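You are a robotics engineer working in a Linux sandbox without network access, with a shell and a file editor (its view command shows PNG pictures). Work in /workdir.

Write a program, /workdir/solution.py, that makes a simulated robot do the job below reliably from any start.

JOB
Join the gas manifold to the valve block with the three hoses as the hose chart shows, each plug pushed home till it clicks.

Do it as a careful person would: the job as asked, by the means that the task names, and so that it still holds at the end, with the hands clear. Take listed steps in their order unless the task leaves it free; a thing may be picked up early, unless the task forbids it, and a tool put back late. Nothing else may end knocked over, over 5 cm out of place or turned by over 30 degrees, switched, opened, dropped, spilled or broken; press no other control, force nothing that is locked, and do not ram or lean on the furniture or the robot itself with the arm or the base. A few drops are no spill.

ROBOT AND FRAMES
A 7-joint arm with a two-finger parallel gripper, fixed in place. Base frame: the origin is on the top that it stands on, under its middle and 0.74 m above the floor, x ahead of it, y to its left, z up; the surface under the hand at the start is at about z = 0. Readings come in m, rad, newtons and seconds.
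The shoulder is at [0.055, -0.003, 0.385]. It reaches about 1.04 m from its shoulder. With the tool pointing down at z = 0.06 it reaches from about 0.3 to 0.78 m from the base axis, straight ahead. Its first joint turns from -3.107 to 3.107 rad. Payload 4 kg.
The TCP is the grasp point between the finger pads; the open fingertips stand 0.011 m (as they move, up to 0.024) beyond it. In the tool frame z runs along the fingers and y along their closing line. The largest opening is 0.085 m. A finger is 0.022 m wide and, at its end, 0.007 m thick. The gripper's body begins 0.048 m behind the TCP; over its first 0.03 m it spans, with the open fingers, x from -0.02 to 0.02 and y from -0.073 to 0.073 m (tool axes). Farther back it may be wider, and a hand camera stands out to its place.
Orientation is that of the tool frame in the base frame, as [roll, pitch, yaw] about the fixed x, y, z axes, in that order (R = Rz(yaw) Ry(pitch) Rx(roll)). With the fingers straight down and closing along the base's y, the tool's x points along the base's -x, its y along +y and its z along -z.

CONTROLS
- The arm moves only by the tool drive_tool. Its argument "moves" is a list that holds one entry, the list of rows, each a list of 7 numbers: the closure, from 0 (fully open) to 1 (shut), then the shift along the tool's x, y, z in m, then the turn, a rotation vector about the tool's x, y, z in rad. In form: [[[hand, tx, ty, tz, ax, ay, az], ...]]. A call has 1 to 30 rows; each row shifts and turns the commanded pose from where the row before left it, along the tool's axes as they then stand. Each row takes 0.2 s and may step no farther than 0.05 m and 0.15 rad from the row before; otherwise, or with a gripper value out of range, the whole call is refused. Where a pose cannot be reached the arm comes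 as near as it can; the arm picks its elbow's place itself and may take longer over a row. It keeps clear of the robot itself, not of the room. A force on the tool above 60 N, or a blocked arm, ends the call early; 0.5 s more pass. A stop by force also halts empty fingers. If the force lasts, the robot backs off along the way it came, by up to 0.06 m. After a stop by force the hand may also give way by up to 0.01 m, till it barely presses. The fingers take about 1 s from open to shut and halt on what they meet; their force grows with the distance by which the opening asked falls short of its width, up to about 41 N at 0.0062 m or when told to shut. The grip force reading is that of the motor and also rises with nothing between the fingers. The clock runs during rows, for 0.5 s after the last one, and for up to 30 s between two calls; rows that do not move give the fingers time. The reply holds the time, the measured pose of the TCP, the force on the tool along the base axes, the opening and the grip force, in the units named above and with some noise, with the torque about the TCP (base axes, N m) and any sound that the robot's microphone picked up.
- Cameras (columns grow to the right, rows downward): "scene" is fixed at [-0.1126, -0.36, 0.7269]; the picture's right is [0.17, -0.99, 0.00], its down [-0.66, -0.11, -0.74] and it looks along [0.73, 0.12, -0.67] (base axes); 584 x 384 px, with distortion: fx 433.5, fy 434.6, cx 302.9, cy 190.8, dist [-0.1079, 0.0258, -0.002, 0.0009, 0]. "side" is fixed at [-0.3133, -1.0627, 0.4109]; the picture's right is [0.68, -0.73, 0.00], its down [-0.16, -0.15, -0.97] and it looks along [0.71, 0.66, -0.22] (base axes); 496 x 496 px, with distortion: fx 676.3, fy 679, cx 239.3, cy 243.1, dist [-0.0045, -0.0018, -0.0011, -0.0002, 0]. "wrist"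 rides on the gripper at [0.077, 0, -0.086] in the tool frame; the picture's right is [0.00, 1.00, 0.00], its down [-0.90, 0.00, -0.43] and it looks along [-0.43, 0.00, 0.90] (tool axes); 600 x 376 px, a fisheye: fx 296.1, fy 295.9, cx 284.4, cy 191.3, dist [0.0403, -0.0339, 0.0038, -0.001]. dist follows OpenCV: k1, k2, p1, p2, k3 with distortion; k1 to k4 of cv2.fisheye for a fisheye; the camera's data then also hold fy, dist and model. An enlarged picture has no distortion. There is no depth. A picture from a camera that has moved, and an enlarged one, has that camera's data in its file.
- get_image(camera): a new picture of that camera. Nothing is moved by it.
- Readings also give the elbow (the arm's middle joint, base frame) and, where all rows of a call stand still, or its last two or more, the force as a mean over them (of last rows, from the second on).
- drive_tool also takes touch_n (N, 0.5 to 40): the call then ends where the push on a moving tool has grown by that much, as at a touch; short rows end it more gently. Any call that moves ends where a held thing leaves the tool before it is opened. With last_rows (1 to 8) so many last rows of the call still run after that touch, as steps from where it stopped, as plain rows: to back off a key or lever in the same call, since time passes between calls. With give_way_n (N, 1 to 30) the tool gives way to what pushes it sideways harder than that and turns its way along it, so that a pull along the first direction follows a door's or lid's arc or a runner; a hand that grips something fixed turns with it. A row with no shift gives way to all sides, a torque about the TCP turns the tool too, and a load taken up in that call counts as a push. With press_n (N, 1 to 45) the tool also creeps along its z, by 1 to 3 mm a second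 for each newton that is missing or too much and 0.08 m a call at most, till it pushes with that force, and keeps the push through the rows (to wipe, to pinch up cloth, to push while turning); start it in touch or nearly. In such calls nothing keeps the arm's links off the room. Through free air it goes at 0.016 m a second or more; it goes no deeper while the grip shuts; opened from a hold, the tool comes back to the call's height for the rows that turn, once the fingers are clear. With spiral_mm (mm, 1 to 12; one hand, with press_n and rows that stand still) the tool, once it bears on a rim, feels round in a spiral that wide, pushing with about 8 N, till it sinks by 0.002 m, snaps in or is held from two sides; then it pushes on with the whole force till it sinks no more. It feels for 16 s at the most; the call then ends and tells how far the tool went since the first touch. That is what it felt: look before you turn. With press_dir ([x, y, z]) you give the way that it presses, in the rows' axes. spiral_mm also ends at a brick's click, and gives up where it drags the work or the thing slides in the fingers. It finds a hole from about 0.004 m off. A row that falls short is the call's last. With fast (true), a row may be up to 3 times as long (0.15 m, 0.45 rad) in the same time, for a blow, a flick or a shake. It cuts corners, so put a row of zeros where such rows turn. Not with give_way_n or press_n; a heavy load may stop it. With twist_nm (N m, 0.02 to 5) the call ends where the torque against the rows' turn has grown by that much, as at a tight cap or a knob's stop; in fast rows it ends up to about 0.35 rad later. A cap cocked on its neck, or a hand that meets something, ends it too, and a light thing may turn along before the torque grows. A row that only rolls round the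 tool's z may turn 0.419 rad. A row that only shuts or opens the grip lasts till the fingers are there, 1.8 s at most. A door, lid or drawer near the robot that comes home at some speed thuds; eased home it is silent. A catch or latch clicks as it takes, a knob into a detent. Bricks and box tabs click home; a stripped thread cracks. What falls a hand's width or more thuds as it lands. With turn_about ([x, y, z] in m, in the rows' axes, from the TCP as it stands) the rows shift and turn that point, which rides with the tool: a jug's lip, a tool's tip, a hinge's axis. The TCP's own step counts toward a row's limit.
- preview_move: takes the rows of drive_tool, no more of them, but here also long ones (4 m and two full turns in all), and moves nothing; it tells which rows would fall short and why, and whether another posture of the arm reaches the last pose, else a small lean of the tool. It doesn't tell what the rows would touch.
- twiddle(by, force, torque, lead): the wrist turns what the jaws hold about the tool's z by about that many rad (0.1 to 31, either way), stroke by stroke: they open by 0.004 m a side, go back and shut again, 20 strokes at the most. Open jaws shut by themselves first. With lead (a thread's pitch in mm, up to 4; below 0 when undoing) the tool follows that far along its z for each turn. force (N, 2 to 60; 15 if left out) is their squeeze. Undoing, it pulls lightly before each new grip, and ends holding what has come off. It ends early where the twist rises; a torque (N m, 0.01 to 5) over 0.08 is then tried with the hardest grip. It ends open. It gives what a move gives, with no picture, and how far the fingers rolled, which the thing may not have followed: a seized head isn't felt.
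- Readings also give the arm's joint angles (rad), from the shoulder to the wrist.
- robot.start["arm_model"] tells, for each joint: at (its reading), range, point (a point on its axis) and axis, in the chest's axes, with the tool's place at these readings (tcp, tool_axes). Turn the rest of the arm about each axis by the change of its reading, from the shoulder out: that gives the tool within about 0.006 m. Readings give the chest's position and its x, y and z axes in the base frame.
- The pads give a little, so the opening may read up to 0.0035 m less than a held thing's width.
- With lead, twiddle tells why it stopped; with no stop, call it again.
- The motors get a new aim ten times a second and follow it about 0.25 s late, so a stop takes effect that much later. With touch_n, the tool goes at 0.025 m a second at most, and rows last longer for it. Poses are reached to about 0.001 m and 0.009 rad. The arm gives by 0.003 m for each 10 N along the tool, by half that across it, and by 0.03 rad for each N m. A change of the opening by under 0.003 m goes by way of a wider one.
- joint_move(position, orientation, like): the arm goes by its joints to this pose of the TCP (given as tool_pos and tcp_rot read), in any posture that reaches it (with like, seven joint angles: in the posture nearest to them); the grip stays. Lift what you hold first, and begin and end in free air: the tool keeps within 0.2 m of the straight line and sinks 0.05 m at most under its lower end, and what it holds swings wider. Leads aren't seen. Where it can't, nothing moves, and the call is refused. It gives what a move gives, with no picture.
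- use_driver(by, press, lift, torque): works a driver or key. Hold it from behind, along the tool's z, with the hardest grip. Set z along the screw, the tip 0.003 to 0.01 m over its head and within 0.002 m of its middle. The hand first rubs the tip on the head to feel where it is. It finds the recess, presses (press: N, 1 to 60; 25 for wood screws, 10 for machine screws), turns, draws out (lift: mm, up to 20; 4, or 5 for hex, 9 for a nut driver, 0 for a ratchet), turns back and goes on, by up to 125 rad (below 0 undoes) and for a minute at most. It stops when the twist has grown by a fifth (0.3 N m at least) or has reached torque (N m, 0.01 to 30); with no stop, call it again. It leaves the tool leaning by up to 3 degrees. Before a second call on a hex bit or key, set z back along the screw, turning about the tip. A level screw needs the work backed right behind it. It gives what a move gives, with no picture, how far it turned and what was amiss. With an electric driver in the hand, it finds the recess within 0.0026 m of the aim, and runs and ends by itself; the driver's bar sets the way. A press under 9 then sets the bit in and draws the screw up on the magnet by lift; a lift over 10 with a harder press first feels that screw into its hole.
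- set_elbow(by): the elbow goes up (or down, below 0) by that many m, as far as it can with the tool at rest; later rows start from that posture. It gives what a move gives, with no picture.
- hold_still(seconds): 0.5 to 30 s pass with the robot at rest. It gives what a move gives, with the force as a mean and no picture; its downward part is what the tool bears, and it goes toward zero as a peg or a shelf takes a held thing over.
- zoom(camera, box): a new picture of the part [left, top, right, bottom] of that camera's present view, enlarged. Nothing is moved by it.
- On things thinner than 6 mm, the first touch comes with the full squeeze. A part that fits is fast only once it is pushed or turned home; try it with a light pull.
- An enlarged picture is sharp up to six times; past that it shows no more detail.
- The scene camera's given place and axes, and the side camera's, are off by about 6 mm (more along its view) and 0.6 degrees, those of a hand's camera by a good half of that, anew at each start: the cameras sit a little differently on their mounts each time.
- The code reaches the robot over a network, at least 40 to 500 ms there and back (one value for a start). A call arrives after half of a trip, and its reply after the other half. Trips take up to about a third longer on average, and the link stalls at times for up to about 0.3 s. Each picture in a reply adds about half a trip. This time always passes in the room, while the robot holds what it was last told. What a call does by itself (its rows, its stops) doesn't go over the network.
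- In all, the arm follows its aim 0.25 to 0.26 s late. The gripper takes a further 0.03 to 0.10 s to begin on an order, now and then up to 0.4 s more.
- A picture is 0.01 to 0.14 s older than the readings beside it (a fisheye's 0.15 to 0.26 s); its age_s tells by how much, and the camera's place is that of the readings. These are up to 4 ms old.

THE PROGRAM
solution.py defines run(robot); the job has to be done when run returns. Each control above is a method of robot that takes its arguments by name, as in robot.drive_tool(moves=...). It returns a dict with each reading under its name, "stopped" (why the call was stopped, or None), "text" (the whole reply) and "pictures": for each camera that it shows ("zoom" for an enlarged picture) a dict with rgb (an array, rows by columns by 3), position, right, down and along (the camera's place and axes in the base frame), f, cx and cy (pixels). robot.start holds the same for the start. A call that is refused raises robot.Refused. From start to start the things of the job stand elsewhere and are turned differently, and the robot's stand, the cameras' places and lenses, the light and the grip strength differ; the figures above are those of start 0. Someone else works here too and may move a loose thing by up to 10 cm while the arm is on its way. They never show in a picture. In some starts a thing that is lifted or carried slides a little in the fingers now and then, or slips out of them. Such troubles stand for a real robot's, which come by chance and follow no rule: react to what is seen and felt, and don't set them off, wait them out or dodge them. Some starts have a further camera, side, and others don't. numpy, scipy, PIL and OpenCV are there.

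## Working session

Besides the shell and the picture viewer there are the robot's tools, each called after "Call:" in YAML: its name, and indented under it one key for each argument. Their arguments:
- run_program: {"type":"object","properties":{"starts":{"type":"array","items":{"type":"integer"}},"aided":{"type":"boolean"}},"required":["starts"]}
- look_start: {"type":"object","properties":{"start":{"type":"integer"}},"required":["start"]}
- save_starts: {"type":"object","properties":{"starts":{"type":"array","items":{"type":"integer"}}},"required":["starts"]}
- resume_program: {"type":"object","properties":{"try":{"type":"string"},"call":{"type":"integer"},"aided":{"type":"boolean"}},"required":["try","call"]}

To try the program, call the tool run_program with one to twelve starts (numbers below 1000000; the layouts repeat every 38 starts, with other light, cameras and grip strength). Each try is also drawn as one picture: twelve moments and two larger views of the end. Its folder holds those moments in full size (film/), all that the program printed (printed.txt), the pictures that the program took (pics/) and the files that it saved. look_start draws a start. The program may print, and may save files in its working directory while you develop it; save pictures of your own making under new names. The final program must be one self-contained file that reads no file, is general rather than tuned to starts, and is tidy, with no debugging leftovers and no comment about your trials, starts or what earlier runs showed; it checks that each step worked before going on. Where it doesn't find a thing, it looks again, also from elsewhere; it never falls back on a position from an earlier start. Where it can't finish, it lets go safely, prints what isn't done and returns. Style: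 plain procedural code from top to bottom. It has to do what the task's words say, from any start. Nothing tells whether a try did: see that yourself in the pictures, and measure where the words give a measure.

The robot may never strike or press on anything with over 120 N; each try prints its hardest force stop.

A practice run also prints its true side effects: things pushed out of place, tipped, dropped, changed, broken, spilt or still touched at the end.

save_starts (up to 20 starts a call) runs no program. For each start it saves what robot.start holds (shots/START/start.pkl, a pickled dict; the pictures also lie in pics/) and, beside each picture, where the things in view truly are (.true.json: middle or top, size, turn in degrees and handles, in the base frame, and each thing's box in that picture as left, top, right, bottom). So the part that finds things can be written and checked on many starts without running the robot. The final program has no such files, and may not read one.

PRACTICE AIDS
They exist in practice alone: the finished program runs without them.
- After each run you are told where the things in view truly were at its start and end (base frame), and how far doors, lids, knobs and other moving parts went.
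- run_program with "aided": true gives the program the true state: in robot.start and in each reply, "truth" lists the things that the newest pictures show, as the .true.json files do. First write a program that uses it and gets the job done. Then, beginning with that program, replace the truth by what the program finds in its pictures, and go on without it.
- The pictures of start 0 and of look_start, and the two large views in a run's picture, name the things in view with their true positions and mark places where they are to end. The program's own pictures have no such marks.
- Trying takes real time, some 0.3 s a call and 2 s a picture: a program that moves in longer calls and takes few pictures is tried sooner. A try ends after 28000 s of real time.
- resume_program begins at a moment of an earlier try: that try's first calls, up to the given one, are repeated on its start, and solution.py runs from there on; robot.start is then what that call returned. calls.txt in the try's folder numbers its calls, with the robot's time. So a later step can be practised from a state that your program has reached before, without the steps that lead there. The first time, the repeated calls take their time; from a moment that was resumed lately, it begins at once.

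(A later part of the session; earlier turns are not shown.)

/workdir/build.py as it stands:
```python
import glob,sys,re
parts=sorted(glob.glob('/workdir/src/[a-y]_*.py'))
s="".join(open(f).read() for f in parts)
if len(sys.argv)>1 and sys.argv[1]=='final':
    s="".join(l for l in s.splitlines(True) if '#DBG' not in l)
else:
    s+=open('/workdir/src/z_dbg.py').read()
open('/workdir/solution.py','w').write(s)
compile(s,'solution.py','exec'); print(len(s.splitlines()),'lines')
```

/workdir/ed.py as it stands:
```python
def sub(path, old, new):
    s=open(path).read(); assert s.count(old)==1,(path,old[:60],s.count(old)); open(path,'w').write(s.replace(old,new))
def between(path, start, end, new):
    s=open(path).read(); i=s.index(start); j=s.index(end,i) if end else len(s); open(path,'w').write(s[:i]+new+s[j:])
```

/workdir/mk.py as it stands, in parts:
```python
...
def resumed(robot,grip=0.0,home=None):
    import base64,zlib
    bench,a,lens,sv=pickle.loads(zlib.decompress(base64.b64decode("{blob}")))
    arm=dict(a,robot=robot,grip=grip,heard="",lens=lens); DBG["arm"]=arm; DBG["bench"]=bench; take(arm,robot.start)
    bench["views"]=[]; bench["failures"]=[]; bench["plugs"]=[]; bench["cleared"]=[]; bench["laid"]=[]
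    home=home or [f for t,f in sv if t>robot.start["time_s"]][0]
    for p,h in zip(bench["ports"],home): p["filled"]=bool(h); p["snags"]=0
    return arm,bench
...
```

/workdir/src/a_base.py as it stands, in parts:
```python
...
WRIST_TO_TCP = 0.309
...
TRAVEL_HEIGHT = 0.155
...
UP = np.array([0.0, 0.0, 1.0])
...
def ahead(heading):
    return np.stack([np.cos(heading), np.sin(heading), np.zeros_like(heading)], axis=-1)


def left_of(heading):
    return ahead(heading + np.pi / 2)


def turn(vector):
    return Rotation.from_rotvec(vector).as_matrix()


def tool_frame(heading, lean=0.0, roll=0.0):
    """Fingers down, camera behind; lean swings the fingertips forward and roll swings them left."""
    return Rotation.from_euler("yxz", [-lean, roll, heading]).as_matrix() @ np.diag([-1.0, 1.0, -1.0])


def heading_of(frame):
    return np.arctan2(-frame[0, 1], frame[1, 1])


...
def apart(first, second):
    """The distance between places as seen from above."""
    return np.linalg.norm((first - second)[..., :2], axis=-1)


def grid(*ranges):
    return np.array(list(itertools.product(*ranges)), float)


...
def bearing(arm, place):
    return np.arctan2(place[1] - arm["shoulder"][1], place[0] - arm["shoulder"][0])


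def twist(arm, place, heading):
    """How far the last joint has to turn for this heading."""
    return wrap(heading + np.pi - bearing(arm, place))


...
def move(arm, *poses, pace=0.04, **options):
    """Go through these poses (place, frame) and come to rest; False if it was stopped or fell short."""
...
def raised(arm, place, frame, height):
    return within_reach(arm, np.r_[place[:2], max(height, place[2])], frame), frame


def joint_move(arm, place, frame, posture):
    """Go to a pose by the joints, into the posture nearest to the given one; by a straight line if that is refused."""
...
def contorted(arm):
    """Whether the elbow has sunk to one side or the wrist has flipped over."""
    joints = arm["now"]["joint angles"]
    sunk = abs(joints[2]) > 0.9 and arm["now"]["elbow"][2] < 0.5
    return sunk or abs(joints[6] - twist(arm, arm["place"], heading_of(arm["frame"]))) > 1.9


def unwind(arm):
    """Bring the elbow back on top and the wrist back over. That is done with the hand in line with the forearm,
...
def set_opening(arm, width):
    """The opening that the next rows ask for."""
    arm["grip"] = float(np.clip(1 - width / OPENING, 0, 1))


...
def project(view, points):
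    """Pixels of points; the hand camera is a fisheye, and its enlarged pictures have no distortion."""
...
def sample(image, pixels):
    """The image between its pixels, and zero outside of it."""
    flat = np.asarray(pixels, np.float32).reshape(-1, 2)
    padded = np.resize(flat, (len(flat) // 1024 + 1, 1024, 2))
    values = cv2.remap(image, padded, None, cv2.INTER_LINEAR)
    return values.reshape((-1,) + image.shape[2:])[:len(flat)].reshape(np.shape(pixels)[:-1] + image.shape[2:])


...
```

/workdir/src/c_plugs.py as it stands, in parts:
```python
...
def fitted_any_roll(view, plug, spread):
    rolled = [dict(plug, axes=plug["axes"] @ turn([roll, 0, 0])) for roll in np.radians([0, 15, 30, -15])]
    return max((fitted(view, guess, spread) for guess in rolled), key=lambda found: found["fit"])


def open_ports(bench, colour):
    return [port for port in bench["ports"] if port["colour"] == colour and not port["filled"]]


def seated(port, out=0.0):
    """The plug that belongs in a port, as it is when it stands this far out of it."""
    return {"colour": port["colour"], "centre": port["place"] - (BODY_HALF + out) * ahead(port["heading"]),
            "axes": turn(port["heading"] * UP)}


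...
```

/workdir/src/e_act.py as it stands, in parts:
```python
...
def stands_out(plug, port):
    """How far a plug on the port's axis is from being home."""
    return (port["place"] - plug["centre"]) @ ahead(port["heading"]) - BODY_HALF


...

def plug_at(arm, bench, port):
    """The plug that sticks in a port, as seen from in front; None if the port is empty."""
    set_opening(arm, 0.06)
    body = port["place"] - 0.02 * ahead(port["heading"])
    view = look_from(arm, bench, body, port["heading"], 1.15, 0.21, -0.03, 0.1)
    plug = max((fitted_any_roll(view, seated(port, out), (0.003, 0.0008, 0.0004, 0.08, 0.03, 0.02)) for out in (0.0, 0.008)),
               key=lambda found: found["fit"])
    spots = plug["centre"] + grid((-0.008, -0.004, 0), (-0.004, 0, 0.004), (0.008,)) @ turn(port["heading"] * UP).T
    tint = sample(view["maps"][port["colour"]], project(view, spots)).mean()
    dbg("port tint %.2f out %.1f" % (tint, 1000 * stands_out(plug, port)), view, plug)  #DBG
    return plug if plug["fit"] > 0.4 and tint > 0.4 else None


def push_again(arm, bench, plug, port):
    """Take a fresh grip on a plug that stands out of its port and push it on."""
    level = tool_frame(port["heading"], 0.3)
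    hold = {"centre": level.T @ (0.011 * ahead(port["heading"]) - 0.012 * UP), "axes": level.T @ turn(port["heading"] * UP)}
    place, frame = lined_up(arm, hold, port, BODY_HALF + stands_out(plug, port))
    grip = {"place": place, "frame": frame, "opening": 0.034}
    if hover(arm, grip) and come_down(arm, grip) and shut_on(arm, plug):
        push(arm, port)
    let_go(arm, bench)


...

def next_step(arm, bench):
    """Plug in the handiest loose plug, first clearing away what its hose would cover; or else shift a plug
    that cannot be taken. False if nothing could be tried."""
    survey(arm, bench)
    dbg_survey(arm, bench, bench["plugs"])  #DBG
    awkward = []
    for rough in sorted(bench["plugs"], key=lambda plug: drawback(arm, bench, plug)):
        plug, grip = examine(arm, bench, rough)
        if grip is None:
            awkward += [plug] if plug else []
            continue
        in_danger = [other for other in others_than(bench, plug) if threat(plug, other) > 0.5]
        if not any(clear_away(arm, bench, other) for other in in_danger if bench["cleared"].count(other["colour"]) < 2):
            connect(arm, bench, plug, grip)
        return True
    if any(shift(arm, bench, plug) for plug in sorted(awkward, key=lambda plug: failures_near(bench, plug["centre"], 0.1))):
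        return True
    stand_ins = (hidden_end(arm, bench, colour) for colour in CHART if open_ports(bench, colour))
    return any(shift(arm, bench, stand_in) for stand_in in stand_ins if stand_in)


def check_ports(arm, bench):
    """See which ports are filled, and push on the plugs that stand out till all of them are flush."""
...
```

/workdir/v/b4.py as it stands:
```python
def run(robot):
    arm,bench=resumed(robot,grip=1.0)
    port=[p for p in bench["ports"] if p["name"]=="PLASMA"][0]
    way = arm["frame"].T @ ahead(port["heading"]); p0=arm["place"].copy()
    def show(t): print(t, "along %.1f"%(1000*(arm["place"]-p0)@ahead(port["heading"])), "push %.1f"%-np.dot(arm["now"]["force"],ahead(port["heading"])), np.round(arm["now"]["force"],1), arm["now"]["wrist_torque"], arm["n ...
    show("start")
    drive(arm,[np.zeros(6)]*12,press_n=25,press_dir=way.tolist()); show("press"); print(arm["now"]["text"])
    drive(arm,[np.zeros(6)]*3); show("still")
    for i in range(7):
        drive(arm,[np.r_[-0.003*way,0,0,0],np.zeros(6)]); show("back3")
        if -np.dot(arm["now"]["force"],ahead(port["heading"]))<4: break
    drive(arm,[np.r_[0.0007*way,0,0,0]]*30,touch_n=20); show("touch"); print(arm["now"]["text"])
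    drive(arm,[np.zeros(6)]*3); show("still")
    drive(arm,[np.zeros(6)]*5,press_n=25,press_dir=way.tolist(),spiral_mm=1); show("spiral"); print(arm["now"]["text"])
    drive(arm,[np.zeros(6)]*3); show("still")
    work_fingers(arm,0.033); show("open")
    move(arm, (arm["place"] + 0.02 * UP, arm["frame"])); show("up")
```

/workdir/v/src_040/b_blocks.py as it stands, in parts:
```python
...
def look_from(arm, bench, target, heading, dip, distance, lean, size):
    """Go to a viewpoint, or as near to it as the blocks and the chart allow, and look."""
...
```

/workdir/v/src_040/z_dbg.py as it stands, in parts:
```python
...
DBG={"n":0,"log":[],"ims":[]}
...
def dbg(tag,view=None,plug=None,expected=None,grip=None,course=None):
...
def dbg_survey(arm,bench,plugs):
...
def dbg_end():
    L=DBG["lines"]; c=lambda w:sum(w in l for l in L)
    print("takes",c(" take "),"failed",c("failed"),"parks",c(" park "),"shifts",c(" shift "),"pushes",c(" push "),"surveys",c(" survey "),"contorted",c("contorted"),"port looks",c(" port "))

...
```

```bash
cd /workdir && python3 - <<'E'
from ed import *
between('src/e_act.py','def plug_at','def push_again','''def plug_at(arm, bench, port):
    """The plug that sticks in a port; None if the port is empty. One that has clicked is looked for from three sides."""
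    set_opening(arm, 0.06)
    body = port["place"] - 0.02 * ahead(port["heading"])
    for swing, dip in ((0.0, 1.15), (0.4, 1.0), (-0.4, 1.0))[:3 if port["filled"] else 1]:
        view = look_from(arm, bench, body, port["heading"] + swing, dip, 0.21, -0.03, 0.1)
        plug = max((fitted_any_roll(view, seated(port, out), (0.003, 0.0008, 0.0004, 0.08, 0.03, 0.02)) for out in (0, 0.008)),
                   key=lambda found: found["fit"])
        spots = plug["centre"] + grid((-0.008, -0.004, 0), (-0.004, 0, 0.004), (0.008,)) @ turn(port["heading"] * UP).T
        tint = sample(view["maps"][port["colour"]], project(view, spots)).mean()
        dbg("port tint %.2f out %.1f" % (tint, 1000 * stands_out(plug, port)), view, plug)  #DBG
        if plug["fit"] > 0.4 and tint > 0.4:
            return plug
    return None


''')
sub('src/e_act.py','''    dbg_survey(arm, bench, bench["plugs"])  #DBG
    awkward = []
''','''    dbg_survey(arm, bench, bench["plugs"])  #DBG
    if any(sticks_in_port(arm, bench, plug) for plug in bench["plugs"]):
        return True
    awkward = []
''')
sub('src/e_act.py','''def next_step(arm, bench):''','''def sticks_in_port(arm, bench, plug):
    """Whether a plug that seems from above to lie right before a port is in fact in it."""
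    for port in open_ports(bench, plug["colour"]):
        if apart(plug["centre"], seated(port)["centre"]) < 0.03 and plug_at(arm, bench, port):
            port["filled"] = True
            return True
    return False


def next_step(arm, bench):''')
open('v/b4.py','w').write('''def run(robot):
    arm,bench=resumed(robot,grip=0.62,home=[0,1,1,1,1,1])
    print(arm["now"]["joint angles"],arm["place"])
    if contorted(arm):
        unwind(arm); print("after",arm["now"]["joint angles"],arm["place"],arm["now"]["stopped"])
    for _ in range(3):
        if all(p["filled"] for p in bench["ports"]): break
        next_step(arm,bench)
    check_ports(arm,bench)
    for port in bench["ports"]:
        body = port["place"] - 0.02 * ahead(port["heading"])
        for swing, dip in ((0.4, 1.0), (-0.4, 1.0)):
            view = look_from(arm, bench, body, port["heading"] + swing, dip, 0.21, -0.03, 0.1)
            plug = max((fitted_any_roll(view, seated(port, out), (0.003, 0.0008, 0.0004, 0.08, 0.03, 0.02)) for out in (0, 0.008)),key=lambda found: found["fit"])
            dbg("side %.1f out %.1f"%(swing,1000*stands_out(plug,port)),view,plug)
    bench["ports"][3]["filled"]=False
    next_step(arm,bench)
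    print([p["filled"] for p in bench["ports"]]); dbg_end()
''')
E
python3 mk.py runs/040_start147 v/b4.py
```

```text
(no output)
```

Call:
resume_program:
  try: "040_start147"
  call: 357

```text
start 147: the program ran to its end; ended at 963 s after 109 calls; force stops 0; side effects: none; picture: runs/041_start147/film.png
truly, at the start (base frame, m): blue hose middle [0.506, 0.587, 0.003]; blue plug middle [0.407, 0.483, 0.009], turned 117.0 degrees; blue plug middle [0.363, 0.572, 0.009], turned 116.0 degrees; black hose middle [0.423, 0.224, 0.004]; black plug middle [0.279, 0.232, 0.009], turned 67.0 degrees; black plug middle [0.319, 0.324, 0.009], turned 67.0 degrees; yellow hose middle [0.426, 0.452, 0.004]; yellow plug middle [0.287, 0.414, 0.009], turned 85.0 degrees; yellow plug middle [0.296, 0.514, 0.009], turned 85.0 degrees
truly, at the end (base frame, m): blue hose middle [0.307, 0.43, 0.023]; blue plug middle [0.191, 0.285, 0.045], turned 91.0 degrees; blue plug middle [0.192, 0.574, 0.045], turned 88.0 degrees; black hose middle [0.322, 0.43, 0.025]; black plug middle [0.192, 0.34, 0.045], turned 91.0 degrees; black plug middle [0.192, 0.52, 0.045], turned 90.0 degrees; yellow hose middle [0.316, 0.512, 0.023]; yellow plug middle [0.191, 0.395, 0.045], turned 91.0 degrees; yellow plug middle [0.192, 0.63, 0.045], turned 89.0 degrees; hose chart middle [-0.034, 0.444, 0.161], turned 86.0 degrees
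[1.382, 0.935, 0.726, 1.845, 2.419, -0.878, -2.424] [0.3027 0.3133 0.0917]
after [0.881, 0.25, -0.03, 2.234, 0.035, -0.005, 0.038] [0.3569 0.3856 0.3008] None
[True, True, True, True, True, True]
takes 1 failed 0 parks 0 shifts 0 pushes 1 surveys 2 contorted 1 port looks 7
```

```bash
cd /workdir && cut -c1-170 runs/041_start147/log.txt; head -8 runs/041_start147/replies.txt | cut -c1-170; python3 build.py
```

```text
740 contorted [1.382, 0.935, 0.726, 1.845, 2.419, -0.878, -2.424] twist 0.06
759 survey 1 (2 views) blu(-0.15 0.12) l0.97 c4.0
764 close l1.00 0.61/0.51 blue uv(-0.150 0.123) h56 fit 0.61 #1
764 take blue to OXYGEN cost 0.27 open 0.036 blue uv(-0.150 0.123) h56 fit 0.61 #2
772 hover blue uv(-0.150 0.123) h56 fit 0.72 #3
794 hand blue uv(-0.172 0.058) h-0 fit 0.67 d(0.5 1.2 -0.6) r(-0 0 -0) gap 0.0209 #4
   806 * snap | stopped in row 5: it sank and bears again, or is held from two sides;  | f2 
806 push OXYGEN clicked True left 0.2: stopped in row 5: it sank and bears agai
816 port tint 1.00 out 0.2 blue uv(-0.172 0.013) h1 fit 0.61 #5
823 port tint 1.00 out 0.6 black uv(-0.117 0.013) h0 fit 0.64 #6
829 port tint 1.00 out 0.8 yellow uv(-0.062 0.013) h1 fit 0.55 #7
835 port tint 1.00 out 0.1 black uv(0.062 0.013) h-0 fit 0.59 #8
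841 port tint 1.00 out -0.0 blue uv(0.117 0.013) h-1 fit 0.63 #9
848 port tint 1.00 out 0.2 yellow uv(0.172 0.014) h-1 fit 0.61 #10
856 side 0.4 out 0.7 blue uv(-0.172 0.013) h1 fit 0.63 #11
863 side -0.4 out 0.3 blue uv(-0.172 0.013) h2 fit 0.58 #12
869 side 0.4 out 0.6 black uv(-0.117 0.013) h-0 fit 0.64 #13
876 side -0.4 out 0.4 black uv(-0.118 0.013) h1 fit 0.61 #14
883 side 0.4 out 1.0 yellow uv(-0.062 0.014) h1 fit 0.57 #15
890 side -0.4 out 1.0 yellow uv(-0.062 0.014) h1 fit 0.53 #16
897 side 0.4 out 0.2 black uv(0.062 0.014) h-1 fit 0.61 #17
904 side -0.4 out -0.0 black uv(0.062 0.013) h0 fit 0.56 #18
911 side 0.4 out 0.7 blue uv(0.117 0.014) h-1 fit 0.60 #19
918 side -0.4 out 0.0 blue uv(0.117 0.013) h-1 fit 0.58 #20
924 side 0.4 out 0.6 yellow uv(0.172 0.014) h-0 fit 0.58 #21
931 side -0.4 out -0.1 yellow uv(0.172 0.013) h-1 fit 0.56 #22
958 survey 2 (6 views) bla(0.07 0.01) l0.48 c4.0
962 port tint 1.00 out -0.2 black uv(0.062 0.013) h-0 fit 0.60 #23
740.2 p[0.303, 0.313, 0.092] f[1.0, -1.0, -0.0] g0.0324 j[1.38, 0.94, 0.73, 1.84, 2.42, -0.88, -2.42] |  | None
744.1 p[0.36, 0.385, 0.301] f[-1.0, -0.0, -1.0] g0.0324 j[1.89, 0.56, 1.41, 2.25, 1.56, -0.68, -1.56] |  | None
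749.8 p[0.357, 0.386, 0.301] f[-1.0, 0.0, -0.0] g0.0324 j[0.88, 0.25, -0.03, 2.23, 0.04, -0.0, 0.04] |  | None
754.1 p[0.292, 0.327, 0.275] f[-1.0, 1.0, 0.0] g0.0846 j[1.37, 0.31, 0.27, 2.02, 0.29, 0.72, -1.32] |  | None
755.1 p[0.292, 0.327, 0.275] f[0.0, 1.0, -0.0] g0.0846 j[1.37, 0.31, 0.27, 2.02, 0.29, 0.72, -1.32] |  | None
758.0 p[0.292, 0.584, 0.275] f[0.0, -1.0, 0.0] g0.0846 j[1.42, 0.81, 0.19, 1.1, 0.16, 1.16, -1.35] |  | None
759.0 p[0.292, 0.584, 0.275] f[0.0, -0.0, -0.0] g0.0846 j[1.42, 0.81, 0.19, 1.1, 0.16, 1.16, -1.35] |  | None
762.9 p[0.28, 0.267, 0.153] f[-0.0, 0.0, 0.0] g0.0846 j[0.89, 0.48, 0.07, 2.47, 0.66, -0.13, -0.49] |  | None
1465 lines
```

```bash
cd /workdir && cat > v/b5.py <<'E'
def run(robot):
    arm,bench=resumed(robot,grip=0.3,home=[1,1,1,1,1,1])
    print(arm["now"]["joint angles"],arm["place"],contorted(arm))
    unwind(arm); print("after",arm["now"]["joint angles"],arm["place"],arm["now"]["stopped"])
    plug_at(arm,bench,bench["ports"][0]); print(arm["now"]["joint angles"])
    print(open("log.txt").read()); print(open("replies.txt").read())
E
python3 mk.py runs/040_start147 v/b5.py
```

```text
(no output)
```

Call:
resume_program:
  try: "040_start147"
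  call: 383

```text
start 147: the program ran to its end; ended at 807 s after 5 calls; force stops 0; side effects: none; picture: runs/042_start147/film.png
truly, at the start (base frame, m): blue hose middle [0.506, 0.587, 0.003]; blue plug middle [0.407, 0.483, 0.009], turned 117.0 degrees; blue plug middle [0.363, 0.572, 0.009], turned 116.0 degrees; black hose middle [0.423, 0.224, 0.004]; black plug middle [0.279, 0.232, 0.009], turned 67.0 degrees; black plug middle [0.319, 0.324, 0.009], turned 67.0 degrees; yellow hose middle [0.426, 0.452, 0.004]; yellow plug middle [0.287, 0.414, 0.009], turned 85.0 degrees; yellow plug middle [0.296, 0.514, 0.009], turned 85.0 degrees
truly, at the end (base frame, m): blue hose middle [0.307, 0.43, 0.023]; blue plug middle [0.191, 0.285, 0.045], turned 91.0 degrees; blue plug middle [0.192, 0.575, 0.045], turned 88.0 degrees; black hose middle [0.322, 0.43, 0.024]; black plug middle [0.192, 0.34, 0.045], turned 91.0 degrees; black plug middle [0.192, 0.52, 0.045], turned 90.0 degrees; yellow hose middle [0.316, 0.512, 0.023]; yellow plug middle [0.191, 0.395, 0.045], turned 91.0 degrees; yellow plug middle [0.192, 0.63, 0.045], turned 89.0 degrees; hose chart middle [-0.034, 0.444, 0.161], turned 86.0 degrees
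[2.026, 1.246, 1.597, 2.143, 1.85, -1.393, -3.044] [0.211  0.338  0.1494] False
after [1.127, 0.248, -0.023, 2.232, -0.01, 0.002, -1.14] [0.2565 0.4447 0.3003] None
[1.119, 0.517, 0.03, 2.267, 0.023, 0.342, -1.112]
794 contorted [2.026, 1.246, 1.597, 2.143, 1.85, -1.393, -3.044] twist -1.17
806 port tint 1.00 out 0.2 blue uv(-0.172 0.013) h1 fit 0.61 #1

793.6 p[0.211, 0.338, 0.149] f[1.0, -0.0, -0.0] g0.0601 j[2.03, 1.25, 1.6, 2.14, 1.85, -1.39, -3.04] |  | None
796.3 p[0.256, 0.444, 0.304] f[-0.0, 0.0, 0.0] g0.0601 j[2.15, 1.03, 1.86, 2.25, 1.51, -1.3, -2.87] |  | None
803.0 p[0.256, 0.445, 0.3] f[-1.0, 1.0, -0.0] g0.0601 j[1.13, 0.25, -0.02, 2.23, -0.01, 0.0, -1.14] |  | None
805.5 p[0.212, 0.285, 0.147] f[-0.0, -0.0, -0.0] g0.0601 j[1.12, 0.52, 0.03, 2.27, 0.02, 0.34, -1.11] |  | None
806.5 p[0.212, 0.286, 0.147] f[-0.0, 1.0, -0.0] g0.0601 j[1.12, 0.52, 0.03, 2.27, 0.02, 0.34, -1.11] |  | None
```

Call:
resume_program:
  try: "040_start147"
  call: 234

```text
start 147: the program ran to its end; ended at 532 s after 14 calls; force stops 0; side effects: none; picture: runs/043_start147/film.png
truly, at the start (base frame, m): blue hose middle [0.506, 0.587, 0.003]; blue plug middle [0.407, 0.483, 0.009], turned 117.0 degrees; blue plug middle [0.363, 0.572, 0.009], turned 116.0 degrees; black hose middle [0.423, 0.224, 0.004]; black plug middle [0.279, 0.232, 0.009], turned 67.0 degrees; black plug middle [0.319, 0.324, 0.009], turned 67.0 degrees; yellow hose middle [0.426, 0.452, 0.004]; yellow plug middle [0.287, 0.414, 0.009], turned 85.0 degrees; yellow plug middle [0.296, 0.514, 0.009], turned 85.0 degrees
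truly, at the end (base frame, m): blue hose middle [0.35, 0.455, 0.016]; blue plug middle [0.299, 0.262, 0.009], turned 139.0 degrees; blue plug middle [0.192, 0.575, 0.045], turned 89.0 degrees; black hose middle [0.359, 0.405, 0.008]; black plug middle [0.308, 0.237, 0.01], turned 162.0 degrees; black plug middle [0.205, 0.434, 0.009], turned 99.0 degrees; yellow hose middle [0.315, 0.521, 0.026]; yellow plug middle [0.191, 0.395, 0.045], turned 91.0 degrees; yellow plug middle [0.192, 0.63, 0.045], turned 89.0 degrees; hose chart middle [-0.034, 0.444, 0.161], turned 86.0 degrees
[0.129, 0.55, -0.534, 2.463, 2.115, 0.117, -1.501] [0.3127 0.213  0.1539] True
after [0.656, 0.253, -0.045, 2.225, 1.932, -0.002, -1.459] [0.4315 0.3164 0.3006] None
[1.026, 0.56, 0.007, 2.265, 0.094, 0.314, -1.511]
488 contorted [0.129, 0.55, -0.534, 2.463, 2.115, 0.117, -1.501] twist 0.45
506 port tint 0.00 out -1.9 blue uv(-0.171 0.011) h-2 fit 0.17 #1
512 port tint 0.00 out 4.9 blue uv(-0.173 0.018) h2 fit 0.13 #2
518 contorted [1.85, 1.623, 1.929, 2.307, 1.768, -1.838, -3.058] twist -1.40
   520 *  | None | f1 6, 7 at its end (1 is at the shoulder); short by 0.017 m and 0.052 rad) joints allow a turn about the tool's z of: [0.0, -6.109] chest posit
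531 port tint 0.00 out 4.7 blue uv(-0.172 0.017) h-1 fit 0.13 #3

487.6 p[0.313, 0.213, 0.154] f[1.0, -1.0, -0.0] g0.0855 j[0.13, 0.55, -0.53, 2.46, 2.12, 0.12, -1.5] |  | None
490.1 p[0.434, 0.319, 0.302] f[-0.0, -1.0, -0.0] g0.0599 j[0.82, 0.25, 0.14, 2.22, 1.99, -0.05, -1.53] |  | None
497.2 p[0.432, 0.316, 0.301] f[-1.0, 0.0, -0.0] g0.0599 j[0.66, 0.25, -0.04, 2.22, 1.93, -0.0, -1.46] |  | None
505.0 p[0.211, 0.284, 0.148] f[-1.0, 1.0, 0.0] g0.0599 j[2.0, 1.17, 1.58, 2.29, 1.88, -1.28, -2.88] |  | None
505.9 p[0.21, 0.284, 0.148] f[-0.0, 1.0, -0.0] g0.0599 j[2.0, 1.17, 1.58, 2.29, 1.88, -1.28, -2.88] |  | None
511.2 p[0.236, 0.301, 0.135] f[1.0, 0.0, -0.0] g0.0599 j[1.92, 1.15, 1.48, 2.22, 1.84, -1.23, -2.5] |  | None
512.2 p[0.236, 0.301, 0.135] f[-0.0, -0.0, 1.0] g0.0599 j[1.92, 1.15, 1.48, 2.22, 1.84, -1.23, -2.5] |  | None
518.4 p[0.237, 0.267, 0.134] f[0.0, 0.0, -0.0] g0.0599 j[1.85, 1.62, 1.93, 2.31, 1.77, -1.84, -3.06] |  | None
520.2 p[0.273, 0.325, 0.214] f[0.0, -0.0, 0.0] g0.0599 j[1.76, 1.61, 2.23, 2.29, 1.69, -2.05, -3.06] |  | None
527.7 p[0.326, 0.407, 0.301] f[-0.0, -0.0, -0.0] g0.0599 j[0.93, 0.25, -0.06, 2.23, 0.12, 0.0, -1.49] |  | None
530.3 p[0.236, 0.27, 0.132] f[0.0, 0.0, 0.0] g0.0599 j[1.03, 0.56, 0.01, 2.26, 0.09, 0.31, -1.51] |  | None
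531.2 p[0.236, 0.27, 0.133] f[1.0, -0.0, -0.0] g0.0599 j[1.03, 0.56, 0.01, 2.26, 0.09, 0.31, -1.51] |  | None
```

```bash
cd /workdir && python3 - <<'E'
from ed import *
between('src/a_base.py','def contorted','def travel','''def contorted(arm):
    """Whether the elbow has swung far to one side or the wrist is flipping over."""
    _, _, swivel, _, roll, _, last = arm["now"]["joint angles"]
    return (abs(swivel) > (0.9 if arm["now"]["elbow"][2] < 0.5 else 1.3) or abs(roll) > 1.5
            or abs(last - twist(arm, arm["place"], heading_of(arm["frame"]))) > 1.9)


def unwind(arm):
    """Bring the elbow back on top and the wrist back over. That starts with the hand in line with the forearm,
    where the wrist's joints can turn against each other without swinging it."""
    dbg("contorted %s twist %.2f" % (arm["now"]["joint angles"], twist(arm, arm["place"], heading_of(arm["frame"]))))  #DBG
    outward = bearing(arm, arm["place"])
    twisted = np.clip(twist(arm, arm["place"], heading_of(arm["frame"])), -2, 2)
    wrist = arm["shoulder"] + 0.33 * ahead(outward) + 0.2 * UP
    in_line, bent = (turn(-tilt * left_of(outward)) @ tool_frame(outward + twisted - np.pi) for tilt in (0.84, 0.35))
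    move(arm, raised(arm, arm["place"], arm["frame"], TRAVEL_HEIGHT), (wrist + WRIST_TO_TCP * in_line[:, 2], in_line))
    joint_move(arm, wrist + WRIST_TO_TCP * bent[:, 2], bent, [outward, 0.23, 0.0, 2.07, 0.0, 0.49, twisted])


''')
E
python3 - <<'E'
import glob,re,ast,numpy as np
for d in sorted(glob.glob('/workdir/runs/03[45]_start*')+glob.glob('/workdir/runs/040_start*')):
    try: L=open(d+'/replies.txt').read().splitlines()
    except: continue
    out=[]
    for l in L:
        q=ast.literal_eval(re.search(r' j(\[.*?\])',l)[1])
        if abs(q[2])>1.3 or abs(q[4])>1.5: out.append(int(float(l.split()[0])))
    if out: print(d[-12:],len(out),out[:30])
E
python3 mk.py runs/040_start147 v/b5.py
```

```text
034_start106 5 [179, 181, 216, 218, 220]
034_start122 16 [150, 152, 153, 156, 158, 159, 160, 162, 164, 165, 166, 168, 217, 219, 283, 284]
034_start126 29 [154, 157, 159, 162, 163, 164, 167, 168, 169, 171, 173, 174, 175, 187, 188, 192, 193, 195, 199, 201, 202, 207, 209, 210, 212, 214, 215, 217, 219]
034_start128 2 [0, 1]
035_start105 3 [1499, 1500, 1555]
035_start109 10 [295, 296, 464, 465, 476, 477, 536, 537, 593, 594]
035_start116 2 [0, 1]
040_start144 7 [335, 339, 340, 343, 344, 453, 454]
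040_start147 51 [368, 369, 398, 400, 401, 402, 404, 482, 483, 487, 490, 496, 740, 743, 744, 747, 748, 749, 752, 754, 755, 756, 758, 766, 767, 771, 772, 777, 778, 779]
```

Call:
resume_program:
  try: "040_start147"
  call: 234

```text
start 147: the program ran to its end; ended at 515 s after 11 calls; force stops 0; side effects: none; picture: runs/044_start147/film.png
truly, at the start (base frame, m): blue hose middle [0.506, 0.587, 0.003]; blue plug middle [0.407, 0.483, 0.009], turned 117.0 degrees; blue plug middle [0.363, 0.572, 0.009], turned 116.0 degrees; black hose middle [0.423, 0.224, 0.004]; black plug middle [0.279, 0.232, 0.009], turned 67.0 degrees; black plug middle [0.319, 0.324, 0.009], turned 67.0 degrees; yellow hose middle [0.426, 0.452, 0.004]; yellow plug middle [0.287, 0.414, 0.009], turned 85.0 degrees; yellow plug middle [0.296, 0.514, 0.009], turned 85.0 degrees
truly, at the end (base frame, m): blue hose middle [0.35, 0.455, 0.016]; blue plug middle [0.299, 0.262, 0.009], turned 139.0 degrees; blue plug middle [0.192, 0.575, 0.045], turned 89.0 degrees; black hose middle [0.359, 0.405, 0.008]; black plug middle [0.308, 0.237, 0.01], turned 162.0 degrees; black plug middle [0.205, 0.434, 0.009], turned 99.0 degrees; yellow hose middle [0.315, 0.521, 0.026]; yellow plug middle [0.191, 0.395, 0.045], turned 91.0 degrees; yellow plug middle [0.192, 0.63, 0.045], turned 89.0 degrees; hose chart middle [-0.034, 0.444, 0.161], turned 86.0 degrees
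[0.129, 0.55, -0.534, 2.463, 2.115, 0.117, -1.501] [0.3127 0.213  0.1539] True
after [0.654, 0.227, -0.058, 2.075, 0.037, 0.487, 0.426] [0.3915 0.2816 0.2947] None
[1.229, 0.564, 0.293, 2.278, -0.387, 0.342, -1.011]
488 contorted [0.129, 0.55, -0.534, 2.463, 2.115, 0.117, -1.501] twist 0.45
502 port tint 0.00 out -1.3 blue uv(-0.171 0.011) h-3 fit 0.17 #1
508 port tint 0.00 out -1.9 blue uv(-0.171 0.011) h-2 fit 0.14 #2
514 port tint 0.00 out 5.0 blue uv(-0.173 0.018) h-2 fit 0.13 #3

487.6 p[0.313, 0.213, 0.154] f[1.0, -1.0, -0.0] g0.0855 j[0.13, 0.55, -0.53, 2.46, 2.12, 0.12, -1.5] |  | None
490.5 p[0.486, 0.366, 0.377] f[-0.0, -1.0, -0.0] g0.0599 j[0.68, 0.23, -0.02, 2.07, 2.03, 0.0, -1.57] |  | None
497.6 p[0.392, 0.282, 0.295] f[-1.0, 0.0, -0.0] g0.0599 j[0.65, 0.23, -0.06, 2.08, 0.04, 0.49, 0.43] |  | None
501.3 p[0.209, 0.282, 0.148] f[-1.0, 1.0, 0.0] g0.0599 j[1.26, 0.51, 0.22, 2.28, -0.26, 0.36, -0.82] |  | None
502.2 p[0.209, 0.282, 0.149] f[-0.0, 1.0, -0.0] g0.0599 j[1.26, 0.51, 0.22, 2.28, -0.26, 0.36, -0.82] |  | None
507.1 p[0.236, 0.302, 0.135] f[1.0, 0.0, -0.0] g0.0599 j[1.14, 0.57, 0.11, 2.2, -0.12, 0.35, -0.53] |  | None
508.1 p[0.236, 0.302, 0.135] f[-0.0, -0.0, 1.0] g0.0599 j[1.14, 0.58, 0.11, 2.2, -0.12, 0.35, -0.53] |  | None
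513.5 p[0.236, 0.267, 0.134] f[0.0, 0.0, -0.0] g0.0599 j[1.23, 0.56, 0.3, 2.28, -0.39, 0.34, -1.01] |  | None
514.4 p[0.236, 0.267, 0.134] f[0.0, 0.0, 1.0] g0.0599 j[1.23, 0.56, 0.29, 2.28, -0.39, 0.34, -1.01] |  | None
```

Call:
resume_program:
  try: "040_start147"
  call: 383

```text
start 147: the program ran to its end; ended at 807 s after 5 calls; force stops 0; side effects: none; picture: runs/045_start147/film.png
truly, at the start (base frame, m): blue hose middle [0.506, 0.587, 0.003]; blue plug middle [0.407, 0.483, 0.009], turned 117.0 degrees; blue plug middle [0.363, 0.572, 0.009], turned 116.0 degrees; black hose middle [0.423, 0.224, 0.004]; black plug middle [0.279, 0.232, 0.009], turned 67.0 degrees; black plug middle [0.319, 0.324, 0.009], turned 67.0 degrees; yellow hose middle [0.426, 0.452, 0.004]; yellow plug middle [0.287, 0.414, 0.009], turned 85.0 degrees; yellow plug middle [0.296, 0.514, 0.009], turned 85.0 degrees
truly, at the end (base frame, m): blue hose middle [0.307, 0.43, 0.023]; blue plug middle [0.191, 0.285, 0.045], turned 91.0 degrees; blue plug middle [0.192, 0.575, 0.045], turned 88.0 degrees; black hose middle [0.322, 0.43, 0.024]; black plug middle [0.192, 0.34, 0.045], turned 91.0 degrees; black plug middle [0.192, 0.52, 0.045], turned 90.0 degrees; yellow hose middle [0.316, 0.512, 0.023]; yellow plug middle [0.191, 0.395, 0.045], turned 91.0 degrees; yellow plug middle [0.192, 0.63, 0.045], turned 89.0 degrees; hose chart middle [-0.034, 0.444, 0.161], turned 86.0 degrees
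[2.026, 1.246, 1.597, 2.143, 1.85, -1.393, -3.044] [0.2109 0.3383 0.1496] True
after [1.143, 0.218, -0.002, 2.087, -0.012, 0.482, -1.138] [0.235  0.3948 0.2947] None
[1.134, 0.52, 0.04, 2.26, 0.028, 0.354, -1.124]
794 contorted [2.026, 1.246, 1.597, 2.143, 1.85, -1.393, -3.044] twist -1.17
806 port tint 1.00 out 0.3 blue uv(-0.172 0.013) h1 fit 0.61 #1

793.6 p[0.211, 0.338, 0.15] f[1.0, -1.0, -0.0] g0.0604 j[2.03, 1.25, 1.6, 2.14, 1.85, -1.39, -3.04] |  | None
796.7 p[0.283, 0.51, 0.378] f[-1.0, -0.0, -1.0] g0.0604 j[2.14, 1.0, 1.89, 2.1, 1.4, -1.27, -2.95] |  | None
803.1 p[0.235, 0.395, 0.295] f[-1.0, 0.0, -0.0] g0.0604 j[1.14, 0.22, -0.0, 2.09, -0.01, 0.48, -1.14] |  | None
805.5 p[0.212, 0.285, 0.146] f[-1.0, 1.0, 0.0] g0.0604 j[1.13, 0.52, 0.04, 2.26, 0.03, 0.35, -1.12] |  | None
806.5 p[0.212, 0.285, 0.146] f[-0.0, 1.0, -0.0] g0.0604 j[1.13, 0.52, 0.04, 2.26, 0.03, 0.35, -1.12] |  | None
```

Call:
resume_program:
  try: "040_start147"
  call: 357

```text
start 147: the program ran to its end; ended at 768 s after 11 calls; force stops 0; side effects: none; picture: runs/046_start147/film.png
truly, at the start (base frame, m): blue hose middle [0.506, 0.587, 0.003]; blue plug middle [0.407, 0.483, 0.009], turned 117.0 degrees; blue plug middle [0.363, 0.572, 0.009], turned 116.0 degrees; black hose middle [0.423, 0.224, 0.004]; black plug middle [0.279, 0.232, 0.009], turned 67.0 degrees; black plug middle [0.319, 0.324, 0.009], turned 67.0 degrees; yellow hose middle [0.426, 0.452, 0.004]; yellow plug middle [0.287, 0.414, 0.009], turned 85.0 degrees; yellow plug middle [0.296, 0.514, 0.009], turned 85.0 degrees
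truly, at the end (base frame, m): blue hose middle [0.353, 0.488, 0.013]; blue plug middle [0.302, 0.305, 0.009], turned 146.0 degrees; blue plug middle [0.192, 0.575, 0.045], turned 88.0 degrees; black hose middle [0.322, 0.43, 0.026]; black plug middle [0.192, 0.34, 0.045], turned 91.0 degrees; black plug middle [0.192, 0.52, 0.045], turned 90.0 degrees; yellow hose middle [0.317, 0.513, 0.025]; yellow plug middle [0.191, 0.395, 0.045], turned 91.0 degrees; yellow plug middle [0.192, 0.63, 0.045], turned 89.0 degrees; hose chart middle [-0.034, 0.444, 0.161], turned 86.0 degrees
[1.382, 0.935, 0.726, 1.845, 2.419, -0.878, -2.424] [0.3027 0.3133 0.0917] True
after [0.901, 0.223, -0.003, 2.077, -0.01, 0.49, 0.082] [0.3256 0.3432 0.2948] None
[1.194, 0.564, 0.236, 2.278, -0.321, 0.321, -1.086]
740 contorted [1.382, 0.935, 0.726, 1.845, 2.419, -0.878, -2.424] twist 0.06
754 port tint 0.00 out -1.8 blue uv(-0.171 0.011) h-2 fit 0.17 #1
760 port tint 0.00 out 4.9 blue uv(-0.172 0.018) h2 fit 0.13 #2
767 port tint 0.00 out 4.8 blue uv(-0.173 0.017) h-0 fit 0.13 #3

740.2 p[0.303, 0.313, 0.092] f[1.0, -1.0, -0.0] g0.0324 j[1.38, 0.94, 0.73, 1.84, 2.42, -0.88, -2.42] |  | None
744.3 p[0.403, 0.443, 0.376] f[-1.0, -0.0, -1.0] g0.0599 j[1.92, 0.58, 1.48, 2.1, 1.49, -0.7, -1.6] |  | None
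750.1 p[0.326, 0.343, 0.295] f[0.0, -0.0, -0.0] g0.0599 j[0.9, 0.22, -0.0, 2.08, -0.01, 0.49, 0.08] |  | None
753.5 p[0.211, 0.283, 0.148] f[1.0, 0.0, 0.0] g0.0599 j[1.24, 0.51, 0.18, 2.28, -0.17, 0.35, -0.92] |  | None
754.5 p[0.211, 0.284, 0.148] f[0.0, 1.0, -0.0] g0.0599 j[1.24, 0.51, 0.18, 2.28, -0.17, 0.35, -0.92] |  | None
759.4 p[0.236, 0.297, 0.133] f[1.0, 1.0, 1.0] g0.0599 j[1.09, 0.58, 0.05, 2.21, -0.04, 0.34, -0.6] |  | None
760.4 p[0.236, 0.297, 0.134] f[1.0, -1.0, 1.0] g0.0599 j[1.09, 0.58, 0.05, 2.21, -0.04, 0.34, -0.6] |  | None
766.1 p[0.234, 0.27, 0.133] f[-1.0, 0.0, 0.0] g0.0599 j[1.19, 0.56, 0.24, 2.28, -0.32, 0.32, -1.09] |  | None
767.1 p[0.235, 0.27, 0.133] f[-0.0, 0.0, 0.0] g0.0599 j[1.19, 0.56, 0.24, 2.28, -0.32, 0.32, -1.09] |  | None
```

```bash
cd /workdir && python3 build.py final && python3 lint.py; python3 build.py && rm -rf v/src_047 && cp -r src v/src_047
```

```text
1382 lines
unused ['run']
move undefined {'pace'}
joint_move unused locals {None}
longest 130 0 False False
1465 lines
```

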